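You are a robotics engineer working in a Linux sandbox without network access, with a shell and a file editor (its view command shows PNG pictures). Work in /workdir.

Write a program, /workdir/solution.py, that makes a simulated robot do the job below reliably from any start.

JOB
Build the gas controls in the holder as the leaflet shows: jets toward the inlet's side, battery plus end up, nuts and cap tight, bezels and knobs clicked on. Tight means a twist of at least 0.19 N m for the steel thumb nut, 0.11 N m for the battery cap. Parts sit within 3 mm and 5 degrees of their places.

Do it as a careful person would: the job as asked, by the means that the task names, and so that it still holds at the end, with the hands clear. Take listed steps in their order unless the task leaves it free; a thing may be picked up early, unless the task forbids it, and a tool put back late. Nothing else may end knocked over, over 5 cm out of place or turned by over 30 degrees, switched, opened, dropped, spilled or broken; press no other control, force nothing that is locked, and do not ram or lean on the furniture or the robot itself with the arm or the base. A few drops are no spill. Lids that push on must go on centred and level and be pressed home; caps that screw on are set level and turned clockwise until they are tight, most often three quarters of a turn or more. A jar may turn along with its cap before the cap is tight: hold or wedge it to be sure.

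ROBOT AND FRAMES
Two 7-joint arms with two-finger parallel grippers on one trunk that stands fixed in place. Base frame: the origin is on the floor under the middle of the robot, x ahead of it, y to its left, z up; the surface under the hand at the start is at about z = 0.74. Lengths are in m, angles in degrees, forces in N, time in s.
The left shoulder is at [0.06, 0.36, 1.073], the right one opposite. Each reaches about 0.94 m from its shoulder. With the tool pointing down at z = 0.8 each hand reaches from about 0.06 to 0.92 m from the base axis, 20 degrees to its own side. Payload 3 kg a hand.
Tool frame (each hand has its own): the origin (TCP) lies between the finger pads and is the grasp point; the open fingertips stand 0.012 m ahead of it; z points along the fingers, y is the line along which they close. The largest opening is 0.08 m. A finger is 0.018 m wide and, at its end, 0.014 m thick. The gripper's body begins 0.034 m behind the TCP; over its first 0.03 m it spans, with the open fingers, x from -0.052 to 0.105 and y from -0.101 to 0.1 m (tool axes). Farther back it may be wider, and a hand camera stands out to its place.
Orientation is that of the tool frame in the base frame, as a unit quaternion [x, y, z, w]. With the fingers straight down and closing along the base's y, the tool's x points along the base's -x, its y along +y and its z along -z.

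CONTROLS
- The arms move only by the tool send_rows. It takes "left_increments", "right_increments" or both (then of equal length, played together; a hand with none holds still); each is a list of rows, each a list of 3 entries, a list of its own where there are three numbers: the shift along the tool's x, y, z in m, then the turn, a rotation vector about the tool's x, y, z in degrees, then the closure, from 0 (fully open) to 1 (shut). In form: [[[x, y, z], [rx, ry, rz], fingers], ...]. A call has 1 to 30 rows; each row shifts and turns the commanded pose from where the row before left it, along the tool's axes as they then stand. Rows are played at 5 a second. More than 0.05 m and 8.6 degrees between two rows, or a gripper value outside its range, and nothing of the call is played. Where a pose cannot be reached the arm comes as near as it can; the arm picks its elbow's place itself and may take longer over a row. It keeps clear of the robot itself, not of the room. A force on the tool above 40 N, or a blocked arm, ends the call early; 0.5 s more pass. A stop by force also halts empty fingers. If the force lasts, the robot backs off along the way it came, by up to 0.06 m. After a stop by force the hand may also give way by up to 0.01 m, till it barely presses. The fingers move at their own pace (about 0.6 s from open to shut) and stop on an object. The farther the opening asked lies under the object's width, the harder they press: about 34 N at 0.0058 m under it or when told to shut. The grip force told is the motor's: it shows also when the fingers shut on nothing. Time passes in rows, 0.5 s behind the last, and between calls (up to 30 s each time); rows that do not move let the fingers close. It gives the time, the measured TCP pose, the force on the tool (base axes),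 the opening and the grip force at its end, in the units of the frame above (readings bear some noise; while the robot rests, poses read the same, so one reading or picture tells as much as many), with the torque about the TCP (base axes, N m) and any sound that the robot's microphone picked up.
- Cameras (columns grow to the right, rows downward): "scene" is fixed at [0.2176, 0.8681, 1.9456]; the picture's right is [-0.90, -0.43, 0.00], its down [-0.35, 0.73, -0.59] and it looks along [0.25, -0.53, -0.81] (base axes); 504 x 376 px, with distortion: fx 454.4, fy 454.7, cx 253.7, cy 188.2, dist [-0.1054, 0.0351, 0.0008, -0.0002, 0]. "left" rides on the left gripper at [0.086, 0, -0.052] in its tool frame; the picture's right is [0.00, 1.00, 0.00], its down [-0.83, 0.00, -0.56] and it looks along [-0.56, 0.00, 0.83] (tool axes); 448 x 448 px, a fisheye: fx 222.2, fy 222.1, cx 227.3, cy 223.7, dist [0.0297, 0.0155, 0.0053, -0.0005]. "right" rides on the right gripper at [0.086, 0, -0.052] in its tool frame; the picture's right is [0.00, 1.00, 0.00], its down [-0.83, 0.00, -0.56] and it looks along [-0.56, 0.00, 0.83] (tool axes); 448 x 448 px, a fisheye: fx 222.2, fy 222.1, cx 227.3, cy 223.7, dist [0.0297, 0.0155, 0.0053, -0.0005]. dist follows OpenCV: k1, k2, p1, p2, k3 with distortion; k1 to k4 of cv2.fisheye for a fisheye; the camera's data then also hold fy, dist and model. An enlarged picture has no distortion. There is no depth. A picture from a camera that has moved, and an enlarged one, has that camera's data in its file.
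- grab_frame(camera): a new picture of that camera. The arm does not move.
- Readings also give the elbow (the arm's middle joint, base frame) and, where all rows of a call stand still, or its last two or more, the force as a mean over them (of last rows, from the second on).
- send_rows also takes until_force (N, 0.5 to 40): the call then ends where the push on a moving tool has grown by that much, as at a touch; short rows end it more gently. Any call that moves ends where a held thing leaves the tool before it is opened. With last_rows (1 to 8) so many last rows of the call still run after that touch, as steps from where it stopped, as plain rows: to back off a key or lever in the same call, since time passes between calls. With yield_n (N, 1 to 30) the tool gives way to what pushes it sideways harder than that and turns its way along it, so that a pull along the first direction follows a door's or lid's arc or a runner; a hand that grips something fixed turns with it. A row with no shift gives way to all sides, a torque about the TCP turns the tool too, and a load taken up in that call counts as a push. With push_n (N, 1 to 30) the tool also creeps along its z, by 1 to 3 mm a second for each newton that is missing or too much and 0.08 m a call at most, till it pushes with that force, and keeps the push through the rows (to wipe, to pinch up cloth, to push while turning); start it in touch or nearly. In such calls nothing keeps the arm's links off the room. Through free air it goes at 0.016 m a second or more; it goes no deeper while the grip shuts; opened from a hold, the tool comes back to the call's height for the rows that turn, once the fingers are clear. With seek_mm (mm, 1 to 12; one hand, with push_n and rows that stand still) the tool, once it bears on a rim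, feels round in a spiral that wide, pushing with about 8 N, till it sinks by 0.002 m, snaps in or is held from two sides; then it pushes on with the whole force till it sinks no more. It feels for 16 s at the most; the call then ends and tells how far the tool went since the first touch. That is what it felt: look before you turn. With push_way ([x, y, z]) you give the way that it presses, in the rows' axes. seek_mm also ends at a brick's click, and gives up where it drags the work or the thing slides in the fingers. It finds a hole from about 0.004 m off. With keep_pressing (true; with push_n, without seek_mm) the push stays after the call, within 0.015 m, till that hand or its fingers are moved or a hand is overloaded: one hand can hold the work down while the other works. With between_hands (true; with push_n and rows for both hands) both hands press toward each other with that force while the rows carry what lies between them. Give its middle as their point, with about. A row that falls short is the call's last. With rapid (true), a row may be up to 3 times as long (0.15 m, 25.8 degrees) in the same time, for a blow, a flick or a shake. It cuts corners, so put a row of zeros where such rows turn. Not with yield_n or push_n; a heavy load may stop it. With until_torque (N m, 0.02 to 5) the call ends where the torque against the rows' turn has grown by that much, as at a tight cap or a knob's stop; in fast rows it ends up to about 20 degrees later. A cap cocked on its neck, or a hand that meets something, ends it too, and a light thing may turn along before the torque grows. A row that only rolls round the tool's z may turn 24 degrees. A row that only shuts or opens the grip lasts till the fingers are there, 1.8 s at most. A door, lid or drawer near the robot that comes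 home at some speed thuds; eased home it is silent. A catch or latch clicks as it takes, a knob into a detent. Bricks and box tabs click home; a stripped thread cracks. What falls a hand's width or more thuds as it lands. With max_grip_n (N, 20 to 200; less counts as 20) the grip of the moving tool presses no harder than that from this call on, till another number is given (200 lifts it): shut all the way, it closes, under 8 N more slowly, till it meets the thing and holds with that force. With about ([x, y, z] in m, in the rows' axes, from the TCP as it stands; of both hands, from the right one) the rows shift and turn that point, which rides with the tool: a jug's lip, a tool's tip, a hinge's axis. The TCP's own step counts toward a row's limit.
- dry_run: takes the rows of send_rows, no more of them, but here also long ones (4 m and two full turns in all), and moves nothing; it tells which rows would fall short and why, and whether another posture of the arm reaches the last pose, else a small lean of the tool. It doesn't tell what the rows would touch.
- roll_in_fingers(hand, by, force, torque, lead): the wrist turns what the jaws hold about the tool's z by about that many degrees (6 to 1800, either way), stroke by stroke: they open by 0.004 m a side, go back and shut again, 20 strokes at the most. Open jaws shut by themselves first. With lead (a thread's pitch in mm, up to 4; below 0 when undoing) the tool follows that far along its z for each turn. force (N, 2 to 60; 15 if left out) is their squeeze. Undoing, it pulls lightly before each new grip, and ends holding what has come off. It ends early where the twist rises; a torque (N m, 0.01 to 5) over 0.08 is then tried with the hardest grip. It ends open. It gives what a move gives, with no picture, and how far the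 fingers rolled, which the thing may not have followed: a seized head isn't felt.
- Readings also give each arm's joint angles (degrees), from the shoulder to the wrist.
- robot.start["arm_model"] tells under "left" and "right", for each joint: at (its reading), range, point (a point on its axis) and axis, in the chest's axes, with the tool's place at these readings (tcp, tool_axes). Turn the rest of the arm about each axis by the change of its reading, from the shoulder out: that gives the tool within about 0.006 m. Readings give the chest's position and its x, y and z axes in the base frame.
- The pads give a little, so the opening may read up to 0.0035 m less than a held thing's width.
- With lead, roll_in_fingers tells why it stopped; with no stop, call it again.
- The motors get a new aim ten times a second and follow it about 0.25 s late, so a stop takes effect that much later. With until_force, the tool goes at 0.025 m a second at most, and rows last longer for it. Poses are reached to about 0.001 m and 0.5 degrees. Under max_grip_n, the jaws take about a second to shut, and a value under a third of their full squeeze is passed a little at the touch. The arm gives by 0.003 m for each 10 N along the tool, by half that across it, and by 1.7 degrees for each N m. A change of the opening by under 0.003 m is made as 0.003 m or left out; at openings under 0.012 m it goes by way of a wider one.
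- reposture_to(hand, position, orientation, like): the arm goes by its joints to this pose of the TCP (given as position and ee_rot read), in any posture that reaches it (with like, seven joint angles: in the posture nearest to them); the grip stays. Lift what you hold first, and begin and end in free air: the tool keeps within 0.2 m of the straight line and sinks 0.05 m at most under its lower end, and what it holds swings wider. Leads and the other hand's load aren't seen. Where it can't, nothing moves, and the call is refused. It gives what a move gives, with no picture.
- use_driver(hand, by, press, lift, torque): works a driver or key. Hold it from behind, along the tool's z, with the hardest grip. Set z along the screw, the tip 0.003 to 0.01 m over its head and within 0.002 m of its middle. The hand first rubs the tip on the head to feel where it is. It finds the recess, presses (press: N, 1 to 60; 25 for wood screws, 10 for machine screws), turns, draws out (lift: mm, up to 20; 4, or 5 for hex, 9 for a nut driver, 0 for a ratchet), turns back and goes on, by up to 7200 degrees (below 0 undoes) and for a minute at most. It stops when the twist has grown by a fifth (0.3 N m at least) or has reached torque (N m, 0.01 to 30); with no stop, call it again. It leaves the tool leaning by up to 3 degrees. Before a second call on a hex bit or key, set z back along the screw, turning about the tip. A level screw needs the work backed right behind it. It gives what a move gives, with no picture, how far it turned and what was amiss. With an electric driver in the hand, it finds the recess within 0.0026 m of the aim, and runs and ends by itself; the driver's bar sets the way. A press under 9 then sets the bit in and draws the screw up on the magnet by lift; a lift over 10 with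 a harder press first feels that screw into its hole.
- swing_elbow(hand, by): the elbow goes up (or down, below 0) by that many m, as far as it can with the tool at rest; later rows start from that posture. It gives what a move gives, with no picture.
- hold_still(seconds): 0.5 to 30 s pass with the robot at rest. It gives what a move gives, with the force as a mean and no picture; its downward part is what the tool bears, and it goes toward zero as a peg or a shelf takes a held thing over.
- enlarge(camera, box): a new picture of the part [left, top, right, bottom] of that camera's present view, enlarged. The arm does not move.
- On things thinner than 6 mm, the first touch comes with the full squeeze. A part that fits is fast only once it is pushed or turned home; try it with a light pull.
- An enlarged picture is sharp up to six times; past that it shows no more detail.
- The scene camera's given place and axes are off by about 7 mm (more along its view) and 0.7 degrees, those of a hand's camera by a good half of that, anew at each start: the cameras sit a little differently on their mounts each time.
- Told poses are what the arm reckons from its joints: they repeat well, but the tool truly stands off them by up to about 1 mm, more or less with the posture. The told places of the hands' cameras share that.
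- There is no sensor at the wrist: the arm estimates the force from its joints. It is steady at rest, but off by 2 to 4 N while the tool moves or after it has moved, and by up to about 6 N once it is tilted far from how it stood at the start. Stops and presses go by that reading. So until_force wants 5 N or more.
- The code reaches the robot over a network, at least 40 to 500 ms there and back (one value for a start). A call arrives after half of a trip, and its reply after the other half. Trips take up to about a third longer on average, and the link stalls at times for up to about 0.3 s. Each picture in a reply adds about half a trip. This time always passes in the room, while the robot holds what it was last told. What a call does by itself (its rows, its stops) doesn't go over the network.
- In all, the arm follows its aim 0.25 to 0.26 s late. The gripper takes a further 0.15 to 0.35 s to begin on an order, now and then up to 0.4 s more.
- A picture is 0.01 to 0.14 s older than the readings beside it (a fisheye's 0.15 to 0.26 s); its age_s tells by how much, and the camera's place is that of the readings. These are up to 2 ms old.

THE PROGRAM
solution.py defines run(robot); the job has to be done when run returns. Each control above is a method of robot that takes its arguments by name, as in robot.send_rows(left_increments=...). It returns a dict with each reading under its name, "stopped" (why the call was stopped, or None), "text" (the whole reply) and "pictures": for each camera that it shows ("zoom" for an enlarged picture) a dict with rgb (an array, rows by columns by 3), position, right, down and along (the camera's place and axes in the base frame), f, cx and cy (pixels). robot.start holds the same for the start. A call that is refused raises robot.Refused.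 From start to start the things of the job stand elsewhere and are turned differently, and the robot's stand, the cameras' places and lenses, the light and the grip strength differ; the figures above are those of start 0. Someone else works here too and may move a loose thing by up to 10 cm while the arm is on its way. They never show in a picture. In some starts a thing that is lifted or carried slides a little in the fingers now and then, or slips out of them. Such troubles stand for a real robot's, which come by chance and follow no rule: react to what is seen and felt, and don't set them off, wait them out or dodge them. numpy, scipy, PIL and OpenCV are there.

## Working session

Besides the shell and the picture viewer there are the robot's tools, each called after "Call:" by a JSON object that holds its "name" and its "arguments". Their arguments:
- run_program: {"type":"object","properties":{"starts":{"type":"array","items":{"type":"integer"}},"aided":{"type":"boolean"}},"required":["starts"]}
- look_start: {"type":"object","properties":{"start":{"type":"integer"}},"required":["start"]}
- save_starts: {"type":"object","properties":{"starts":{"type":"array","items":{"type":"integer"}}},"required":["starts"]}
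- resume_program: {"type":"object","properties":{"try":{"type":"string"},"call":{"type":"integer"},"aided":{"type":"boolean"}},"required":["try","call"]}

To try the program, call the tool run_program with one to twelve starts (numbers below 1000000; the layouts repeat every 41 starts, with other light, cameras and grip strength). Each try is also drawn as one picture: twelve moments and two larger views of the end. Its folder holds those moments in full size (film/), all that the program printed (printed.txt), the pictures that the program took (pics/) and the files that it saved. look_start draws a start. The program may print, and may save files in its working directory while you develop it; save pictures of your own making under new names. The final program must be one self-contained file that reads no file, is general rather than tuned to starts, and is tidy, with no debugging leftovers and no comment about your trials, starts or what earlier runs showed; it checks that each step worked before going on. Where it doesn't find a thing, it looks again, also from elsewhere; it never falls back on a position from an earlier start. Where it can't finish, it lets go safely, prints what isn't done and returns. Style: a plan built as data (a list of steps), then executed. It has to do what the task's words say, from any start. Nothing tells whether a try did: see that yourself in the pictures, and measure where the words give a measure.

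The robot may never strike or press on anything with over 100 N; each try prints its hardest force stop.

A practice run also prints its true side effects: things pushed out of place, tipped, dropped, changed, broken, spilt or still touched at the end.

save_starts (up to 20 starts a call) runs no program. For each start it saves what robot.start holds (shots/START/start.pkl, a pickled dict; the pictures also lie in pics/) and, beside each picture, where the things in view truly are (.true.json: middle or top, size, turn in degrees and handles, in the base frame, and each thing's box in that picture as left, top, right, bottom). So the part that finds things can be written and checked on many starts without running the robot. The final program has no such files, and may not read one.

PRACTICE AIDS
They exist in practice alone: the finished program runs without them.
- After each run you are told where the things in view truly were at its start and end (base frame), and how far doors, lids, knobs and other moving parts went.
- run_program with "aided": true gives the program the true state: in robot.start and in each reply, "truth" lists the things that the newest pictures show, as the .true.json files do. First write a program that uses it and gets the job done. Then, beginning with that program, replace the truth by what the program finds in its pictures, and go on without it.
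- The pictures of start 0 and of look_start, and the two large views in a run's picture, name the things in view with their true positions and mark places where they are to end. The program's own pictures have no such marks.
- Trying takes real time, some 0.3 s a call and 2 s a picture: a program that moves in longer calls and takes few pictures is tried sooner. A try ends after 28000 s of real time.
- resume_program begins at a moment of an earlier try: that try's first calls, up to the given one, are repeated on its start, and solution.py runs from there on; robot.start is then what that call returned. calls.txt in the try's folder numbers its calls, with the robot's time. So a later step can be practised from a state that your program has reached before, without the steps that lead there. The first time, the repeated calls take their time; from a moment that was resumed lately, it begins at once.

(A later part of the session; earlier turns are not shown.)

```bash
cd /workdir && ls -la . src dev && cat build py && wc -l src/*.py
```

```text
.:
total 100
drwxr-xr-x 10 agent agent  4096 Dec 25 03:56 .
drwxr-xr-x 22 root  root   4096 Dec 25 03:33 ..
drwxr-xr-x  2 agent agent  4096 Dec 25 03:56 __pycache__
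-rwxr-xr-x  1 agent agent   113 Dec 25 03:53 build
drwxr-xr-x  2 agent agent  4096 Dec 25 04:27 dev
-rw-r--r--  1 agent agent  1023 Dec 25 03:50 dv.py
-rw-r--r--  1 agent agent   571 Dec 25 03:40 mm.py
-rw-r--r--  1 agent agent   310 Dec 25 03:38 mont.py
-rw-r--r--  1 agent agent   902 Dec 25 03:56 ms.py
drwxr-xr-x  2 agent agent  4096 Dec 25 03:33 pics
-rwxr-xr-x  1 agent agent   124 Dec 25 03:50 py
drwxr-xr-x 13 agent agent  4096 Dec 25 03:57 runs
drwxr-xr-x 32 agent agent  4096 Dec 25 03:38 shots
-rw-r--r--  1 agent agent 24087 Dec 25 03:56 solution.py
drwxr-xr-x  2 agent agent  4096 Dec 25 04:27 src
drwxr-xr-x  3 agent agent  4096 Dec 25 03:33 start0
-rw-r--r--  1 agent agent   848 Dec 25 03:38 stats.py
-rw-r--r--  1 agent agent   345 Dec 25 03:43 truth.py
drwxr-xr-x  2 agent agent  4096 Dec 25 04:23 v

dev:
total 108
drwxr-xr-x  2 agent agent 4096 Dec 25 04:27 .
drwxr-xr-x 10 agent agent 4096 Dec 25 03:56 ..
-rw-r--r--  1 agent agent  815 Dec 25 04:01 c1.py
-rw-r--r--  1 agent agent 2343 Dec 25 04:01 c2.py
-rw-r--r--  1 agent agent  733 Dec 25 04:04 c3.py
-rw-r--r--  1 agent agent 1732 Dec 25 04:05 c4.py
-rw-r--r--  1 agent agent  950 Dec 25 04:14 c5.py
-rw-r--r--  1 agent agent 4050 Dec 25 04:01 cad.py
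-rw-r--r--  1 agent agent 1893 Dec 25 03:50 cal0.py
-rw-r--r--  1 agent agent  871 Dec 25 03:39 e1.py
-rw-r--r--  1 agent agent 1805 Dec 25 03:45 e2.py
-rw-r--r--  1 agent agent 1638 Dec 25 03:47 e3.py
-rw-r--r--  1 agent agent 1877 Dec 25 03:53 e4.py
-rw-r--r--  1 agent agent 2087 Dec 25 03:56 e5.py
-rw-r--r--  1 agent agent  851 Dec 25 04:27 fake.py
-rw-r--r--  1 agent agent 2657 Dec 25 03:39 lib0.py
-rw-r--r--  1 agent agent  869 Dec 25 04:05 m1.py
-rw-r--r--  1 agent agent  256 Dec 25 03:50 mount0_left.npy
-rw-r--r--  1 agent agent  450 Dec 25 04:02 mounts0.pkl
-rw-r--r--  1 agent agent 3325 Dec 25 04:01 par.py
-rw-r--r--  1 agent agent 1654 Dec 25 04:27 rec.py
-rw-r--r--  1 agent agent  438 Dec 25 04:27 s1.py
-rw-r--r--  1 agent agent  617 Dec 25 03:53 t1.py
-rw-r--r--  1 agent agent 2108 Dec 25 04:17 t2.py
-rw-r--r--  1 agent agent 2020 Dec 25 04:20 t3.py
-rw-r--r--  1 agent agent 1638 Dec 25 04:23 t4.py
-rw-r--r--  1 agent agent  680 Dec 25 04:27 t5.py

src:
total 88
drwxr-xr-x  2 agent agent  4096 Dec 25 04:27 .
drwxr-xr-x 10 agent agent  4096 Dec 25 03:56 ..
-rw-r--r--  1 agent agent  9330 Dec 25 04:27 10_geometry.py
-rw-r--r--  1 agent agent  7839 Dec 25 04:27 20_models.py
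-rw-r--r--  1 agent agent 10593 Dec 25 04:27 30_vision.py
-rw-r--r--  1 agent agent  9304 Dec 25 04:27 35_search.py
-rw-r--r--  1 agent agent  8866 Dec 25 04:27 40_arm.py
-rw-r--r--  1 agent agent 13068 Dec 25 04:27 50_planning.py
-rw-r--r--  1 agent agent  7237 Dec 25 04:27 60_bench.py
#!/bin/bash
cd /workdir; cat src/*.py "$@" > solution.py; python3 -m py_compile solution.py && wc -l solution.py
#!/bin/bash
cd /workdir; export PYTHONPATH=/workdir:$PYTHONPATH OMP_NUM_THREADS=1 OPENBLAS_NUM_THREADS=1; exec python3 "$@"
  213 src/10_geometry.py
  185 src/20_models.py
  198 src/30_vision.py
  168 src/35_search.py
  178 src/40_arm.py
  275 src/50_planning.py
  135 src/60_bench.py
 1352 total
```

```bash
cd /workdir && cat src/00*.py src/10_geometry.py src/20_models.py
```

```text
from dataclasses import dataclass
from functools import cached_property
from itertools import product

import cv2
import numpy as np
from numpy.lib.stride_tricks import sliding_window_view
from scipy import ndimage
from scipy.spatial import ConvexHull
from scipy.spatial.transform import Rotation

MM = 0.001
UP = np.array([0.0, 0.0, 1.0])
TABLE = 0.74
HANDS = ("left", "right")
EVERY_WAY, ON_LEVEL, SHIFTS = (0, 1, 2, 3, 4, 5), (0, 1, 5), (0, 1, 2)


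# ---------------------------------------------------------------- poses (4 x 4 matrices)

def pose(position=(0, 0, 0), rotation=None):
    t = np.eye(4)
    t[:3, 3] = position
    if rotation is not None:
        t[:3, :3] = rotation
    return t


def shift(x=0.0, y=0.0, z=0.0):
    return pose((x, y, z))


def turn(axis, degrees):
    """A turn about "x", "y", "z" or a unit vector."""
    axis = np.eye(3)["xyz".index(axis)] if isinstance(axis, str) else np.asarray(axis, float)
    return pose(rotation=cv2.Rodrigues(axis * np.radians(degrees))[0])


def inverse(t):
    return pose(-t[:3, :3].T @ t[:3, 3], t[:3, :3].T)


def apply(t, points):
    return np.asarray(points, float) @ t[:3, :3].T + t[:3, 3]


def unit(v):
    v = np.asarray(v, float)
    return v / np.maximum(np.linalg.norm(v, axis=-1, keepdims=True), 1e-12)


def rotation_vector(matrix):
    return Rotation.from_matrix(matrix[:3, :3]).as_rotvec()


def angle_between(a, b):
    return float(np.degrees(np.arccos(np.clip(unit(a) @ unit(b), -1, 1))))


def swing(a, b):
    """The least turn that takes direction a to direction b."""
    axis = np.cross(a, b)
    if np.linalg.norm(axis) < 1e-9:
        axis = np.cross(a, (0.6, 0.8, 0.1))
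    return turn(unit(axis), angle_between(a, b))


def about(point, rotation):
    return pose(point) @ rotation @ pose(-np.asarray(point))


def heading(v):
    return float(np.degrees(np.arctan2(v[1], v[0])))


def wrap(degrees):
    return (degrees + 180.0) % 360.0 - 180.0


def distance(a, b):
    return float(np.linalg.norm(a[:3, 3] - b[:3, 3]))


# ---------------------------------------------------------------- shapes

class Shape:
    """Convex solids that hide and collide, and the edges that a camera sees. Sizes are given in mm."""

    def __init__(self, paint, spacing=1.0, grain=2.5):
        self.colour, self.spacing, self.grain = paint, spacing, grain
        self.solids, self.cones, self.paints = [], [], []
        self.points, self.tangents, self.skin, self.dabs, self.facing = np.zeros((5, 0, 3))

    def paint(self, colour):
        self.colour = colour
        return self

    def solid(self, corners):
        """Add a convex solid, with points all over its skin, and dabs of its paint well inside its faces."""
        hull = ConvexHull(np.asarray(corners, float) * MM)
        corners, faces, grain = hull.points[hull.vertices], hull.points[hull.simplices], self.grain * MM
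        self.solids.append((corners, np.unique(hull.equations.round(6), axis=0)))
        skin = [corners]
        for a, b, c in faces:
            n = int(np.ceil(np.linalg.norm([a - b, b - c, c - a], axis=1).max() / grain))
            i, j = np.triu_indices(n + 1)
            skin.append(a + np.outer(j / n, b - a) + np.outer(i / n, c - b))
        skin = np.vstack(skin)
        self.skin = np.vstack([self.skin, skin[np.unique(np.floor(skin / grain), axis=0, return_index=True)[1]]])
        areas = np.cumsum(np.linalg.norm(np.cross(faces[:, 1] - faces[:, 0], faces[:, 2] - faces[:, 0]), axis=1))
        count = int(np.clip(hull.area / grain ** 2 / 2, 8, 150))
        chosen = np.searchsorted(areas, (np.arange(count) + 0.5) / count * areas[-1])
        shares = np.random.default_rng(0).dirichlet((3, 3, 3), count)
        self.dabs = np.vstack([self.dabs, (shares[..., None] * faces[chosen]).sum(1)])
        self.facing = np.vstack([self.facing, hull.equations[chosen, :3]])
        self.paints += [self.colour] * count
        return self

    def edge(self, points, tangents):
        self.points = np.vstack([self.points, points * MM])
        self.tangents = np.vstack([self.tangents, unit(tangents)])
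        return self

    def line(self, *corners):
        for a, b in zip(np.array(corners[:-1], float), np.array(corners[1:], float)):
            n = max(1, round(np.linalg.norm(b - a) / self.spacing))
            self.edge(a + np.outer((np.arange(n) + 0.5) / n, b - a), np.tile(b - a, (n, 1)))
        return self

    def ring(self, radius, z, frame=np.eye(4), arc=(0, 360)):
        n = max(16, round(np.radians(arc[1] - arc[0]) * radius / self.spacing))
        a = np.radians(arc[0] + (np.arange(n) + 0.5) / n * (arc[1] - arc[0]))
        points = np.c_[radius * np.cos(a), radius * np.sin(a), np.full(n, z)]
        return self.edge(apply(frame, points), np.c_[-np.sin(a), np.cos(a), 0 * a] @ frame[:3, :3].T)

    def prism(self, outline, axis, low, high, edges=True):
        """A convex outline drawn out along axis 0, 1 or 2."""
        ends = [np.insert(np.array(outline, float), axis, level, axis=1) for level in (low, high)]
        if edges:
            for end in ends:
                self.line(*end, end[0])
            for a, b in zip(*ends):
                self.line(a, b)
        return self.solid(np.vstack(ends))

    def box(self, x, y, z, edges=True):
        return self.prism([(x[0], y[0]), (x[1], y[0]), (x[1], y[1]), (x[0], y[1])], 2, *z, edges)

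    def lathe(self, profile, frame=np.eye(4), rings=None):
        """A convex solid of revolution from (radius, z) pairs; rings lists the pairs that show as edges."""
        a = np.radians(np.arange(0, 360, 18))
        self.solid(apply(frame, [(r * c, r * s, z) for r, z in profile for c, s in zip(np.cos(a), np.sin(a))]))
        for i in range(len(profile)) if rings is None else rings:
            self.ring(*profile[i], frame)
        return self.flanks(profile, frame)

    def flanks(self, profile, frame=np.eye(4), arc=180):
        """A surface of revolution whose outline shows; it runs arc degrees to each side of the x axis."""
        for (r0, z0), (r1, z1) in zip(profile, profile[1:]):
            n = int(abs(z1 - z0) / self.spacing)
            for k in (np.arange(n) + 0.5) / max(n, 1):
                centre = apply(frame, (0, 0, z0 + k * (z1 - z0))) * MM
                radius, slope = (r0 + k * (r1 - r0)) * MM, (r1 - r0) / (z1 - z0)
                self.cones.append([*centre, *frame[:3, 2], radius, slope, np.cos(np.radians(arc))])
        return self

    def done(self):
        most = max(len(planes) for _, planes in self.solids)
        self.planes = np.array([np.vstack([p] + [p[:1]] * (most - len(p))) for _, p in self.solids])
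        self.corners = np.vstack([corners for corners, _ in self.solids])
        self.cones = np.array(self.cones).reshape(-1, 9)
        self.paints = np.array(self.paints)
        self.low, self.high = self.corners.min(0), self.corners.max(0)
        self.middle = (self.low + self.high) / 2
        self.radius = np.linalg.norm(self.corners - self.middle, axis=1).max()
        return self

    def depth(self, points):
        """About how far each point lies outside the shape (below zero inside)."""
        return (self.planes[..., :3] @ points.T + self.planes[..., 3:]).max(1).min(0)

    def hides(self, points, eye, margin=-0.15 * MM):
        """Which points can't be seen from eye, if the shape is larger by margin."""
        ahead = points - eye
        along = np.clip(ahead @ (self.middle - eye) / (ahead ** 2).sum(1), 0, 1)
        if np.linalg.norm(eye + along[:, None] * ahead - self.middle, axis=1).min(initial=9) > self.radius + margin:
            return np.zeros(len(points), bool)
        start = (self.planes[..., :3] @ points.T + self.planes[..., 3:] - margin).astype(np.float32)
        end = (self.planes[..., :3] @ eye + self.planes[..., 3] - margin).astype(np.float32)[..., None]
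        with np.errstate(divide="ignore", invalid="ignore"):
            crossing = start / (start - end)
        enter = np.where(start > 0, np.where(end > 0, 2, crossing), 0).max(1)
        leave = np.where(end > 0, np.where(start > 0, -1, crossing), 1).min(1)
        return (enter < leave).any(0)

    def edges_from(self, eye, every=1):
        """The points and tangents of the edges and outlines that are seen from eye."""
        points, tangents = [self.points[::every]], [self.tangents[::every]]
        if len(self.cones):
            cones = self.cones[::every]
            centre, axis, radius, slope = cones[:, :3], cones[:, 3:6], cones[:, 6:7], cones[:, 7:8]
            height = ((eye - centre) * axis).sum(1, keepdims=True)
            out = eye - centre - height * axis
            cos = (radius + slope * height) / np.maximum(np.linalg.norm(out, axis=1, keepdims=True), 1e-9)
            sin = np.sqrt(1 - np.clip(cos, -1, 1) ** 2)
            for side in (-1, 1):
                spoke = cos * unit(out) + side * sin * np.cross(axis, unit(out))
                seen = (np.abs(cos[:, 0]) < 0.98) & (spoke[:, 0] >= cones[:, 8])
                points.append((centre + radius * spoke)[seen])
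                tangents.append(unit(axis + slope * spoke)[seen])
        points, tangents = np.vstack(points), np.vstack(tangents)
        seen = ~self.hides(points, eye) & (np.abs((tangents * unit(eye - points)).sum(1)) < 0.97)
        return points[seen], tangents[seen]


# ---------------------------------------------------------------- the parts, each standing as it is built in
# x runs along the holder away from the inlet's end, y points to the inlet's side.

STUDS = (-160, 160)
PORTS = (-105, -35, 35)
TUBE = 114
SEAT = 166


def holder_shape():
    shape = Shape("wood", 1.5, 6).box((-205, 205), (-35, 35), (0, 12), False)
    shape.line((205, 35, 12), (205, -35, 12), (-205, -35, 12), (-205, 35, 12), (205, 35, 12))
    shape.box((-162, -115), (23, 33), (11, 12), False).paint("blue")
    for end in (-1, 1):
        shape.box((end * 148.2, end * 184), (-18, 18), (12, 27.4))
        wall = [(172.6, 27.4), (184, 27.4), (184, 42.5), (175.6, 42.5), (172.6, 38)]
        shape.prism([(end * x, z) for x, z in wall], 1, -18, 18)
        for side in (-1, 1):
            wall = [(10.4, 27.4), (18, 27.4), (18, 42.5), (13.4, 42.5), (10.4, 38)]
            shape.prism([(side * y, z) for y, z in wall], 0, end * 148.2, end * 172.6)
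            shape.ring(3.5, 13.4, shift(end * 195, side * 24))
    return shape.done()


def board_shape(length, width, pegs=()):
    x, y = length / 2, width / 2
    shape = Shape("wood", 3, 12).box((-x, x), (-y, y), (0, 14), False)
    shape.line((x, y, 14), (x, -y, 14), (-x, -y, 14), (-x, y, 14), (x, y, 14))
    for peg in pegs:
        shape.lathe([(2.5, 14), (2.5, 28)], shift(*peg), rings=())
    return shape.done()


def leaflet_shape():
    shape = Shape("white", 3, 20).prism([(0, 0), (135, 265), (270, 0)], 0, -210, 210, False)
    return shape.line((-210, 45, 88), (-210, 0, 0), (210, 0, 0), (210, 45, 88)).done()


def manifold_shape():
    shape = Shape("dark", 1.5, 4).box((-172, 172), (-10, 10), (0, 20)).paint("steel")
    for x in STUDS:
        shape.lathe([(3, 20), (3, 55.5), (2.9, 67), (2, 68)], shift(x), rings=(0, 1, 3))
    for x in PORTS:
        shape.ring(4.4, 20, shift(x))
    inlet = shift(-136, 0, 10) @ turn("x", -90)
    shape.paint("brass").lathe([(7.6, 10), (7.6, 18)], inlet)
    return shape.lathe([(5.7, 18), (5.7, 32.5), (4.2, 34)], inlet, rings=(0, 2)).done()


def strip_shape():
    shape = Shape("steel", 1.5, 5).box((-178, 178), (-29, 29), (18.6, 20.6), False)
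    shape.line((178, 29, 20.6), (178, -29, 20.6), (-178, -29, 20.6), (-178, 29, 20.6), (178, 29, 20.6))
    for y in (-29, 29):
        shape.box((-178, 178), (y, y * 27 / 29), (0, 18.6), False)
        shape.line((178, y, 20.6), (178, y, 0), (-178, y, 0), (-178, y, 20.6))
    for x, radius in [(x, 3.8) for x in STUDS] + [(x, 13) for x in PORTS]:
        shape.ring(radius, 20.6, shift(x))
    return shape.paint("black").lathe([(11, 20.6), (11, 44.6)], shift(TUBE)).ring(7.5, 44.6, shift(TUBE)).done()


def valve_shape():
    shape = Shape("brass").box((-11.7, 11.7), (-14.3, 14.3), (0.4, 19.6))
    for side in (-1, 1):
        cheek = [(10.45, 0), (14.6, 0), (14.6, -14), (12.4, -14), (10.45, -11.4)]
        shape.prism([(side * y, z) for y, z in cheek], 0, -12, 12)
    jet = shift(0, 0, 9) @ turn("x", -90)
    shape.lathe([(3.85, 14.6), (3.85, 30.7)], jet).lathe([(4.5, 30.7), (4.5, 36.5), (2.8, 38.5)], jet, rings=(0, 2))
    shape.lathe([(2.9, -10), (3.9, -9), (3.9, 0)], rings=(0, 2))
    round_side = [(4 * np.cos(a), 4 * np.sin(a)) for a in np.radians(np.linspace(-128.7, 128.7, 13))]
    shape.prism(round_side, 2, 27.7, 62.5, False).flanks([(4, 28), (4, 62)], arc=128)
    shape.ring(3, 63, arc=(-120, 120)).line((-1.5, -2.6, 63), (-1.5, 2.6, 63))
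    shape.line((-2.5, -3.1, 28), (-2.5, -3.1, 62), (-2.5, 3.1, 62), (-2.5, 3.1, 28))
    return shape.paint("steel").lathe([(9.4, 20), (9.4, 27.7)]).done()


def spacer_shape():
    return Shape("white").lathe([(7.5, 0), (7.5, 36)]).ring(4.5, 36).ring(4.5, 0).done()


def nut_shape():
    shape = Shape("steel").lathe([(11.6, 4), (12.1, 4.6), (12.1, 14.4), (11.6, 15)], rings=(0, 3))
    return shape.lathe([(7.6, 0), (7.6, 4)]).ring(3.3, 15).ring(3.8, 0).done()


def battery_shape():
    shape = Shape("teal").lathe([(7.1, 0), (7.1, 37)]).paint("copper").lathe([(7.1, 37), (7.1, 48.3)], rings=(1,))
    return shape.paint("steel").lathe([(2.6, 48.3), (2.6, 50.4)], rings=(1,)).done()


def cap_shape():
    shape = Shape("black").lathe([(14.8, 0), (14.8, 22), (13.8, 23.2)]).ring(11.5, 0)
    return shape.paint("red").lathe([(9, 23.2), (9, 24.8), (7.5, 26)], rings=(0,)).done()


def bezel_shape():
    shape = Shape("black").lathe([(24.3, 6), (24.3, 10), (21.4, 14)], rings=(0, 2))
    return shape.lathe([(12.7, 0), (12.7, 6)], rings=(0,)).ring(8.9, 14).ring(8.9, 0).done()


def with_pointer(shape):
    """The knob's rib and the white line on its top."""
    shape.box((-19.2, -17), (-1.4, 1.4), (7, 22), False)
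    shape.line((-19.2, 1.4, 7), (-19.2, 1.4, 22), (-19.2, -1.4, 22), (-19.2, -1.4, 7))
    return shape.line(*[(x, y, 26.5) for x, y in ((-15, 1.4), (-3, 1.4), (-3, -1.4), (-15, -1.4))])


def knob_shape():
    shape = Shape("steel").lathe([(20.1, 0.4), (20.1, 2.9), (18.3, 5.4)], rings=(0,)).ring(5.2, 0.4)
    with_pointer(shape.lathe([(18.3, 5.4), (17.4, 23), (16.4, 24.6)], rings=()))
    return shape.paint("black").lathe([(15.9, 24.7), (15, 26)]).done()


POINTER = with_pointer(Shape("steel")).done()


@dataclass(frozen=True)
class Grip:
    """The jaws close on the point (x, z in mm), across the part's y axis turned by one of the turns (None: by any)."""
    x: float
    z: float
    width: float
    turns: tuple = None
    cost: float = 0.0


@dataclass(frozen=True, eq=False)
class Kind:
    name: str
    shape: Shape
    count: int = 1
    grips: tuple = ()
    keyed: bool = True


ACROSS, ALONG = (0, 180), (90, 270)
HOLDER = Kind("holder", holder_shape())
PEG_BOARD = Kind("board with pegs", board_shape(200, 190, [(x, 57) for x in (-75, -25, 25, 75)]))
PLAIN_BOARD = Kind("plain board", board_shape(230, 210))
LEAFLET = Kind("leaflet", leaflet_shape())
MANIFOLD = Kind("manifold", manifold_shape(), 1, tuple(Grip(x, 11, 20, ACROSS, abs(x) / 20) for x in range(-60, 61, 15)))
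STRIP = Kind("strip", strip_shape(), 1, (Grip(0, 11, 58, ACROSS),))
VALVE = Kind("valve", valve_shape(), 3, (Grip(0, 42, 8, ALONG), Grip(0, 42, 8, ACROSS, 1), Grip(0, 52, 8, ALONG + ACROSS, 2)))
SPACER = Kind("spacer", spacer_shape(), 2, (Grip(0, 25, 15), Grip(0, 31, 15, None, 1)), keyed=False)
NUT = Kind("nut", nut_shape(), 2, (Grip(0, 9.5, 24.5),), keyed=False)
BATTERY = Kind("battery", battery_shape(), 1, (Grip(0, 42, 14.2), Grip(0, 35, 14.2, None, 1)), keyed=False)
CAP = Kind("cap", cap_shape(), 1, (Grip(0, 12, 30),), keyed=False)
BEZEL = Kind("bezel", bezel_shape(), 3, (Grip(0, 8.5, 48.6),), keyed=False)
KNOB = Kind("knob", knob_shape(), 3, (Grip(0, 15, 36.6),))
SMALL_PARTS = (VALVE, SPACER, NUT, BATTERY, CAP, BEZEL, KNOB)


@dataclass(eq=False)
class Thing:
    kind: Kind
    at: np.ndarray
    loose: bool = True

    @property
    def shape(self):
        return self.kind.shape

    @property
    def middle(self):
        return apply(self.at, self.shape.middle)

    @property
    def tilt(self):
        return angle_between(self.at[:3, 2], UP)


# ---------------------------------------------------------------- the gripper, in the tool's frame

FINGER = Shape("black", grain=3).box((-9, 9), (0, 14.5), (-9, 12), False).prism(
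    [(8, -9), (16, -9), (27, -26), (27, -37), (8, -37)], 0, -10.5, 10.5, False).done()
PALM = Shape("white", grain=7).prism(
    [(-22, -32), (22, -32), (27, -42), (34, -100), (-34, -100), (-27, -42)], 1, -105, 105, False).done()
WRIST = Shape("black", grain=6).box((-54, -26), (-17, 17), (-87, -41), False).box((66, 109), (-17, 17), (-87, -42), False)
WRIST.lathe([(48, -100), (85, -125), (85, -150)], rings=()).done()


def gripper(at, opening):
    """The pieces of a gripper that its camera sees, as (shape, pose) pairs."""
    return [(PALM, at)] + [(FINGER, at @ turn("z", side) @ shift(0, opening / 2)) for side in (0, 180)]cat: 'src/00*.py': No such file or directory
```

```bash
cd /workdir && cat src/30_vision.py src/35_search.py
```

```text
# ---------------------------------------------------------------- pictures, and shapes fitted to their edges

# Ranges of brightness and of warmth, both against the table's grey.
PAINTS = {"black": ((0, 0.68), (-0.2, 0.3)), "dark": ((0, 0.95), (-0.2, 0.2)), "steel": ((0.45, 9), (-0.2, 0.42)),
          "white": ((0.85, 9), (-0.15, 0.2)), "wood": ((0.5, 9), (0.11, 0.45)), "brass": ((0, 9), (0.27, 1)),
          "copper": ((0, 9), (0.12, 1)), "red": ((0, 9), (0.35, 1)), "teal": ((0, 9), (-1, -0.06)),
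          "blue": ((0.15, 9), (-1, -0.25))}


def sample(image, uv):
    """The image at the pixels uv (..., 2)."""
    flat = np.asarray(uv, np.float32).reshape(-1, 2)
    count = len(flat)
    grid = np.resize(flat, (count // 1024 + 1, 1024, 2)) if count else np.zeros((1, 1, 2), np.float32)
    out = cv2.remap(image, grid, None, cv2.INTER_LINEAR, borderMode=cv2.BORDER_REPLICATE)
    return out.reshape(-1, *image.shape[2:])[:count].reshape(*np.shape(uv)[:-1], *image.shape[2:])


class View:
    """An enlarged picture with its camera's pose, the table's colour in it, and the (shape, pose) pairs that block it."""

    def __init__(self, picture, mount=np.eye(4), grey=(110, 110, 110), blockers=()):
        self.rgb = picture["rgb"]
        axes = Rotation.from_matrix(np.array([picture[k] for k in ("right", "down", "along")]).T).as_matrix()
        self.told = pose(picture["position"], axes)
        self.camera = self.told @ mount
        self.f, self.centre = picture["f"], np.array([picture["cx"], picture["cy"]])
        self.grey, self.blockers = np.array(grey), list(blockers)
        self.smooth = cv2.GaussianBlur(self.rgb.astype(np.float32), (0, 0), 1.0)
        self.dx = cv2.Scharr(self.smooth, -1, 1, 0, scale=1 / 32)
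        self.dy = cv2.Scharr(self.smooth, -1, 0, 1, scale=1 / 32)
        self.noise = float(np.median(np.linalg.norm(self.dx[::3, ::3], axis=2)))

    @property
    def eye(self):
        return self.camera[:3, 3]

    @property
    def tool(self):
        return self.told @ inverse(CAMERA)

    @property
    def scale(self):
        """About how many pixels a metre on the table takes."""
        return self.f / (self.eye[2] - TABLE)

    def project(self, points):
        local = (np.asarray(points) - self.eye) @ self.camera[:3, :3]
        return local[..., :2] / np.maximum(local[..., 2:], 1e-3) * self.f + self.centre

    def rays(self, uv):
        flat = (np.asarray(uv, float) - self.centre) / self.f
        return unit(np.concatenate([flat, np.ones_like(flat[..., :1])], -1) @ self.camera[:3, :3].T)

    def on_level(self, uv, z):
        rays = self.rays(uv)
        return self.eye + rays * (z - self.eye[2]) / rays[..., 2:]

    def shows(self, points, blockers=()):
        """Which points lie in the picture, and behind none of its own blockers and none of the things given."""
        uv = self.project(points)
        seen = ((uv > 3) & (uv < np.array(self.rgb.shape[1::-1]) - 4)).all(-1)
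        for shape, at, margin in [(*b, 0.7 * MM) for b in self.blockers] + [(t.shape, t.at, -0.5 * MM) for t in blockers]:
            if seen.any():
                back = inverse(at)
                seen[seen] = ~shape.hides(apply(back, points[seen]), apply(back, self.eye), margin)
        return seen

    def has_paint(self, uv, paint):
        colour = sample(self.smooth, uv) / self.grey
        warmth = (colour[..., 0] - colour[..., 2]) / (colour[..., 0] + colour[..., 2] + 0.05)
        (dim, bright), (cold, warm) = PAINTS[paint]
        return (colour.mean(-1) > dim) & (colour.mean(-1) < bright) & (warmth > cold) & (warmth < warm)

    @cached_property
    def edges(self):
        """The picture's edge pixels, their tangents, and their steepness."""
        xx, xy, yy = (self.dx ** 2).sum(2), (self.dx * self.dy).sum(2), (self.dy ** 2).sum(2)
        steepness = np.sqrt((xx + yy) / 2 + np.hypot((xx - yy) / 2, xy))
        v, u = np.nonzero(steepness > 1.5 * self.noise + 0.7)
        angle = np.arctan2(2 * xy[v, u], xx[v, u] - yy[v, u]) / 2
        uv, normal, here = np.c_[u, v], np.c_[np.cos(angle), np.sin(angle)], steepness[v, u]
        peak = (here > sample(steepness, uv + normal)) & (here >= sample(steepness, uv - normal))
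        return uv[peak], normal[peak] @ [[0, 1], [-1, 0]], here[peak] - 1.5 * self.noise

    def outline(self, shape, at, every=1, blockers=()):
        """The shape's visible edge points and their tangents, in the base frame."""
        points, tangents = shape.edges_from(apply(inverse(at), self.eye), every)
        points, tangents = apply(at, points), tangents @ at[:3, :3].T
        seen = self.shows(points, blockers)
        return points[seen], tangents[seen]

    def normals(self, points, tangents):
        """Pixels, edge normals in the picture, and the pixels along them that a shift of one metre gives."""
        local = (points - self.eye) @ self.camera[:3, :3]
        uv = local[:, :2] / local[:, 2:] * self.f + self.centre
        along = unit(self.project(points + 1e-4 * tangents) - uv)
        normal = np.c_[-along[:, 1], along[:, 0]]
        slope = np.c_[normal, -(normal * local[:, :2]).sum(1) / local[:, 2]] * self.f / local[:, 2:]
        return uv, normal, slope @ self.camera[:3, :3].T

    def nearest_edges(self, uv, normal, sigma):
        """How far along its normal each point is from an edge of the picture, and the trust in that."""
        steps = np.arange(-np.ceil(2.5 * sigma) - 1, np.ceil(2.5 * sigma) + 2)
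        line = uv[:, None] + steps[:, None] * normal[:, None]
        dx, dy = sample(self.dx, line), sample(self.dy, line)
        nx, ny = normal[:, :1, None].astype(np.float32), normal[:, 1:, None].astype(np.float32)
        across = np.sqrt(((dx * nx + dy * ny) ** 2).sum(2))
        aslant = ((dy * nx - dx * ny) ** 2).sum(2)[:, 1:-1]
        before, here, after = across[:, :-2], across[:, 1:-1], across[:, 2:]
        peak = (here > before) & (here >= after)
        where = steps[1:-1] + np.where(peak, (after - before) / (2 * (2 * here - before - after) + 1e-6), 0)
        clear = np.maximum(here - 1.5 * self.noise, 0)
        weight = peak * clear / (clear + 2.0) * (here ** 2 / (here ** 2 + aslant + 1e-6)) ** 4
        weight = weight * np.exp(-0.5 * (where / sigma) ** 2)
        total = weight.sum(1)
        return (weight * where).sum(1) / (total + 1e-9), np.minimum(total, weight.max(1) * 1.5)

    def misfit(self, points, tangents, width):
        """For edge points: the way in which the picture can move each, how far it would (m), and the trust in that."""
        uv, normal, slope = self.normals(points, tangents)
        scale = np.median(np.linalg.norm(slope, axis=1))
        offset, weight = self.nearest_edges(uv, normal, max(width * MM * scale, 1.0))
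        return slope / scale, offset / scale, weight


def nudge(step):
    """A small shift and turn, given as six numbers."""
    return pose(step[:3], cv2.Rodrigues(np.array(step[3:], float))[0])


def fit(shape, at, views, widths, free=EVERY_WAY, blockers=(), axes=np.eye(3), every=1):
    """Move a shape till its edges lie on those of the pictures; widths tells how far to look (mm), stage by stage.

    free lists the shifts (0 to 2) and turns (3 to 5) that may change, along the given axes.
    Gives the pose, and the share of the edges that were found.
    """
    free, support = list(free), 0.0
    damping = np.array([1.0] * 3 + [min(shape.radius, 0.015) ** 2] * 3)[free] * 0.002
    for width in widths:
        back = inverse(at)
        outlines = [(view, *view.outline(shape, at, every * (1 + (width > 1)), blockers)) for view in views]
        outlines = [(view, apply(back, p), t @ back[:3, :3].T) for view, p, t in outlines if len(p)]
        if not outlines:
            return at, 0.0
        for _ in range(3):
            centre = apply(at, shape.middle)
            points = [apply(at, p) for _, p, _ in outlines]
            misfits = [view.misfit(p, t @ at[:3, :3].T, width) for p, (view, _, t) in zip(points, outlines)]
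            ways, offsets, weights = map(np.concatenate, zip(*misfits))
            rows = np.c_[ways @ axes, np.cross(np.vstack(points) - centre, ways) @ axes][:, free]
            step = np.zeros(6)
            step[free] = np.linalg.solve(rows.T * weights @ rows + np.diag(damping * (weights.sum() + 1)),
                                         rows.T * weights @ offsets)
            at = about(centre, nudge([*axes @ step[:3], *axes @ step[3:]])) @ at
            support = float(weights.mean())
    return at, support


def fit_mount(shape, at, views):
    """How a camera sits on its mount, from pictures of a level, fixed shape. Gives that, the pose and the support."""
    mount, support = np.eye(4), 0.0
    for width in np.repeat((4, 3, 2, 1.5, 1, 0.7, 0.5, 0.35, 0.25), 3):
        rows, offsets, weights = [], [], []
        for view in views:
            view.camera = view.told @ mount
            points, tangents = view.outline(shape, at)
            if len(points):
                ways, offset, weight = view.misfit(points, tangents, width)
                axes = view.camera[:3, :3]
                rows.append(np.c_[ways, np.cross(points - at[:3, 3], ways)[:, 2],
                                  -ways @ axes, -np.cross(points - view.eye, ways) @ axes])
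                offsets.append(offset)
                weights.append(weight)
        if not rows:
            break
        rows, offsets, weights = np.vstack(rows), np.concatenate(offsets), np.concatenate(weights)
        damping = np.diag([1, 1, 1, 0.01, 1, 1, 1, 0.04, 0.04, 0.04])
        step = np.linalg.solve(rows.T * weights @ rows + damping, rows.T * weights @ offsets)
        at = about(at[:3, 3], nudge([*step[:3], 0, 0, step[3]])) @ at
        mount, support = mount @ nudge(step[4:]), float(weights.mean())
    return mount, at, support


def likeness(shape, at, views, blockers=()):
    """How well the pictures' colours agree with the shape's paints, from 0 to 1."""
    agree = {}
    for view in views:
        eye = apply(inverse(at), view.eye)
        seen = ((unit(eye - shape.dabs) * shape.facing).sum(1) > 0.3) & ~shape.hides(shape.dabs, eye)
        seen[seen] = view.shows(apply(at, shape.dabs[seen]), blockers)
        for paint in np.unique(shape.paints[seen]):
            uv = view.project(apply(at, shape.dabs[seen & (shape.paints == paint)]))
            agree.setdefault(paint, []).extend(view.has_paint(uv, paint))
    weights = [min(len(dabs), 25) for dabs in agree.values()]
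    return float(np.average([np.mean(dabs) for dabs in agree.values()], weights=weights)) if agree else 0.0


# ---------------------------------------------------------------- finding things whose pose isn't known

DIRECTIONS = 8


def edge_cells(points, tangents, centre, cell):
    """The direction, row and column of level edges in a grid whose cell (0, 0) lies at centre."""
    direction = np.round(np.arctan2(tangents[:, 1], tangents[:, 0]) / np.pi * DIRECTIONS).astype(int) % DIRECTIONS
    return direction, *np.round((points[:, :2] - centre[:2]) / cell).astype(int).T


def fresh_edges(view, things):
    """The view's edges that belong to none of the things."""
    known = np.zeros(view.rgb.shape[:2], np.uint8)
    for shape, at in [(thing.shape, thing.at) for thing in things] + view.blockers:
        for corners, _ in shape.solids:
            if (apply(inverse(view.camera) @ at, corners)[:, 2] > 0.005).all():
                hull = cv2.convexHull(np.clip(view.project(apply(at, corners)), -9999, 9999).astype(np.int32))
                is_board = shape.paints[0] == "wood" and np.ptp(corners[:, 0]) > 0.15
                cv2.drawContours(known, [hull], 0, 1, 1 if is_board else -1)
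        u, v = view.project(view.outline(shape, at)[0]).astype(int).T
        known[v, u] = 1
    uv, tangents, steepness = view.edges
    away = cv2.distanceTransform(1 - known, cv2.DIST_L2, 3)[uv[:, 1], uv[:, 0]] > 2 + 1.5 * MM * view.scale
    return uv[away], tangents[away], steepness[away]


def edge_grid(views, things, centre, cell, half):
    """For each direction, how near the cells of a level grid round centre are to such a fresh edge."""
    grid = np.zeros((DIRECTIONS, 2 * half + 1, 2 * half + 1), np.float32)
    for view in views:
        uv, tangents, steepness = fresh_edges(view, things)
        points = view.on_level(uv, centre[2])
        direction, i, j = edge_cells(points, view.on_level(uv + tangents, centre[2]) - points, centre, cell)
        inside = (np.abs(i) <= half) & (np.abs(j) <= half)
        np.maximum.at(grid, (direction[inside], i[inside] + half, j[inside] + half), (steepness / (steepness + 3))[inside])
    grid = np.maximum(grid, 0.7 * np.maximum(np.roll(grid, 1, 0), np.roll(grid, -1, 0)))
    grid = np.maximum(grid, 0.8 * ndimage.maximum_filter(grid, (1, 3, 3)))
    return grid - ndimage.gaussian_filter(grid.mean(0), 2)


def correlate(grid, cells, reach):
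    """How well edge cells lie on the grid's edges, summed, for each shift by up to reach cells."""
    direction, i, j = cells
    windows = sliding_window_view(grid, (2 * reach + 1, 2 * reach + 1), axis=(1, 2))
    half = windows.shape[1] // 2
    inside = (np.abs(i) <= half) & (np.abs(j) <= half)
    return windows[direction[inside], i[inside] + half, j[inside] + half].sum(0)


@dataclass
class Match:
    thing: Thing
    support: float = 0.0
    likeness: float = 0.0
    length: float = 0.0

    @property
    def good(self):
        return self.support > 0.36 and self.likeness > 0.55

    @property
    def score(self):
        return (self.support - 0.2) * self.likeness * self.length ** 0.25


def judge(kind, at, views, blockers, widths, free=EVERY_WAY):
    """Fit a kind from a guess, and tell how well it explains the pictures."""
    at, support = fit(kind.shape, at, views, widths, free, blockers, every=2)
    if kind is KNOB:
        spins = [at @ turn("z", spin) for spin in range(0, 360, 8)]
        at = max(spins, key=lambda spun: found_length(POINTER, spun, views, 0.6, [Thing(kind, spun), *blockers]))
        at, support = fit(kind.shape, at, views, (0.8, widths[-1]), free, blockers, every=2)
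    length = kind.shape.spacing * sum(len(view.outline(kind.shape, at, 1, blockers)[0]) for view in views)
    return Match(Thing(kind, at), support, likeness(kind.shape, at, views, blockers), length)


def found_length(shape, at, views, width, blockers):
    outlines = [(view, *view.outline(shape, at, 1, blockers)) for view in views]
    return sum((view.misfit(p, t, width)[2] - 0.2).sum() for view, p, t in outlines if len(p))


def find_flat(kind, level, guess, reach, turns, views, blockers):
    """Look for a large thing on the table by the edges of its face at level, near a guess and turned from it."""
    shape, cell = kind.shape, 3 * MM
    face = np.flatnonzero(np.abs(shape.points[:, 2] - level) < 2 * MM)
    face = face[::max(1, len(face) // 120)]
    centre, reach = guess[:3, 3] + level * UP, int(reach / cell)
    grid = edge_grid(views, blockers, centre, cell, reach + int(np.linalg.norm(shape.points[face], axis=1).max() / cell) + 2)
    guesses = []
    for at in [guess @ turn("z", by) for by in turns]:
        scores = correlate(grid, edge_cells(apply(at, shape.points[face]), shape.tangents[face] @ at[:3, :3].T, centre, cell), reach)
        for i, j in peaks(scores, 3, 4):
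            guesses.append((scores[i, j], shift((i - reach) * cell, (j - reach) * cell) @ at))
    guesses = [at for _, at in sorted(guesses, key=lambda g: -g[0])[:40]]
    guesses = sorted(guesses, key=lambda at: -likeness(shape, at, views))[:3] + guesses[:3]
    return max((judge(kind, at, views, blockers, (4, 2, 1), ON_LEVEL) for at in guesses), key=lambda match: match.score)


def peaks(scores, count, apart):
    """The places of the highest scores that lie apart."""
    scores, places = scores.copy(), []
    for _ in range(count):
        i, j = np.unravel_index(scores.argmax(), scores.shape)
        places.append((i, j))
        scores[max(i - apart, 0):i + apart + 1, max(j - apart, 0):j + apart + 1] = -np.inf
    return places


def attitudes(kind):
    """The ways in which a small part may be lying."""
    if kind is VALVE:
        rests = [np.eye(4), turn("y", 90), turn("y", -90), turn("x", 90), turn("x", -41)]
        return [turn("z", spin) @ rest for rest in rests for spin in range(0, 360, 15)]
    tilts = np.arange(0, 91 if kind is SPACER else 181, 22.5)
    return [turn("z", spin) @ turn("y", tilt) for tilt in tilts
            for spin in np.linspace(0, 360, max(1, round(16 * np.sin(np.radians(tilt)))), endpoint=False)]


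def identify(spot, kinds, views, things):
    """Which of the kinds lies at a spot that the first view shows, and how. Gives the best match."""
    cell, reach = 1.3 * MM, 24
    things = [t for t in things if t.shape.depth(apply(inverse(t.at), spot[None]))[0] < 0.09]
    grids = [edge_grid([view], things, spot, cell, reach + 60) for view in views]
    column = spot + np.outer(np.arange(0, 0.12, 3 * MM), UP)
    top = max([np.flatnonzero(t.shape.depth(apply(inverse(t.at), column)) < 0.02).max(initial=0) for t in things], default=0)
    rises = np.arange(0, max(top, 1) * 3 * MM + MM, 3 * MM)
    slants = [(view.eye - spot)[:2] / (view.eye - spot)[2] for view in views]
    matches = []
    for kind in kinds:
        guesses = []
        for attitude in attitudes(kind):
            at = pose(spot - apply(attitude, kind.shape.middle)) @ attitude
            at[2, 3] += TABLE - apply(at, kind.shape.corners)[:, 2].min()
            scores, count = 0.0, 1
            for view, grid, slant in zip(views, grids, slants):
                points, tangents = kind.shape.edges_from(apply(inverse(at), view.eye), 3)
                level = view.on_level(view.project(apply(at, points)), spot[2])
                onward = view.on_level(view.project(apply(at, points + 0.1 * MM * tangents)), spot[2])
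                seen = correlate(grid, edge_cells(level, onward - level, spot, cell), reach)
                scores = scores + np.array([np.roll(seen, np.round(rise * (slant - slants[0]) / cell).astype(int), (0, 1))
                                            for rise in rises])
                count += len(points)
            k, i, j = np.unravel_index(scores.argmax(), scores.shape)
            by = (np.array([i, j]) - reach) * cell + rises[k] * slants[0]
            guesses.append((scores.max() / count, shift(*by, rises[k]) @ at))
        guesses = [at for _, at in sorted(guesses, key=lambda g: -g[0])[:12]]
        rough = [at for at in guesses if likeness(kind.shape, at, views, things) > 0.45][:5]
        rough = sorted((fit(kind.shape, at, views, (2, 1.2, 0.6), blockers=things, every=2) for at in rough), key=lambda f: -f[1])
        matches += [judge(kind, at, views, things, (0.6, 0.35)) for at, _ in rough[:2]]
    return max(matches, key=lambda match: match.score, default=None)


def unexplained(view, things, holder, least):
    """The spots on the holder's table where the view has fresh edges that run in all directions."""
    uv, tangents, steepness = fresh_edges(view, things)
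    contrast = (steepness / (sample(view.smooth, uv).mean(1) + 30)) ** 2
    x, y, _ = apply(inverse(holder), view.on_level(uv, TABLE + 0.012)).T
    weights = contrast / (contrast + 0.04 ** 2) * ((np.abs(x) < 0.585) & (y > -0.32) & (y < 0.42)) * view.scale * MM
    spread = np.zeros(view.rgb.shape, np.float32)
    spread[uv[:, 1], uv[:, 0]] = weights[:, None] * tangents[:, (0, 0, 1)] * tangents[:, (0, 1, 1)]
    xx, xy, yy = cv2.split(cv2.GaussianBlur(spread, (0, 0), 0.015 * view.scale, borderType=cv2.BORDER_CONSTANT))
    density = (xx + yy) / 2 - np.hypot((xx - yy) / 2, xy)
    density[density < ndimage.maximum_filter(density, 5)] = 0
    places = [(u, v) for v, u in peaks(density, 12, int(0.02 * view.scale)) if density[v, u] > least]
    return [view.on_level(place, TABLE + 0.012) for place in places]
```

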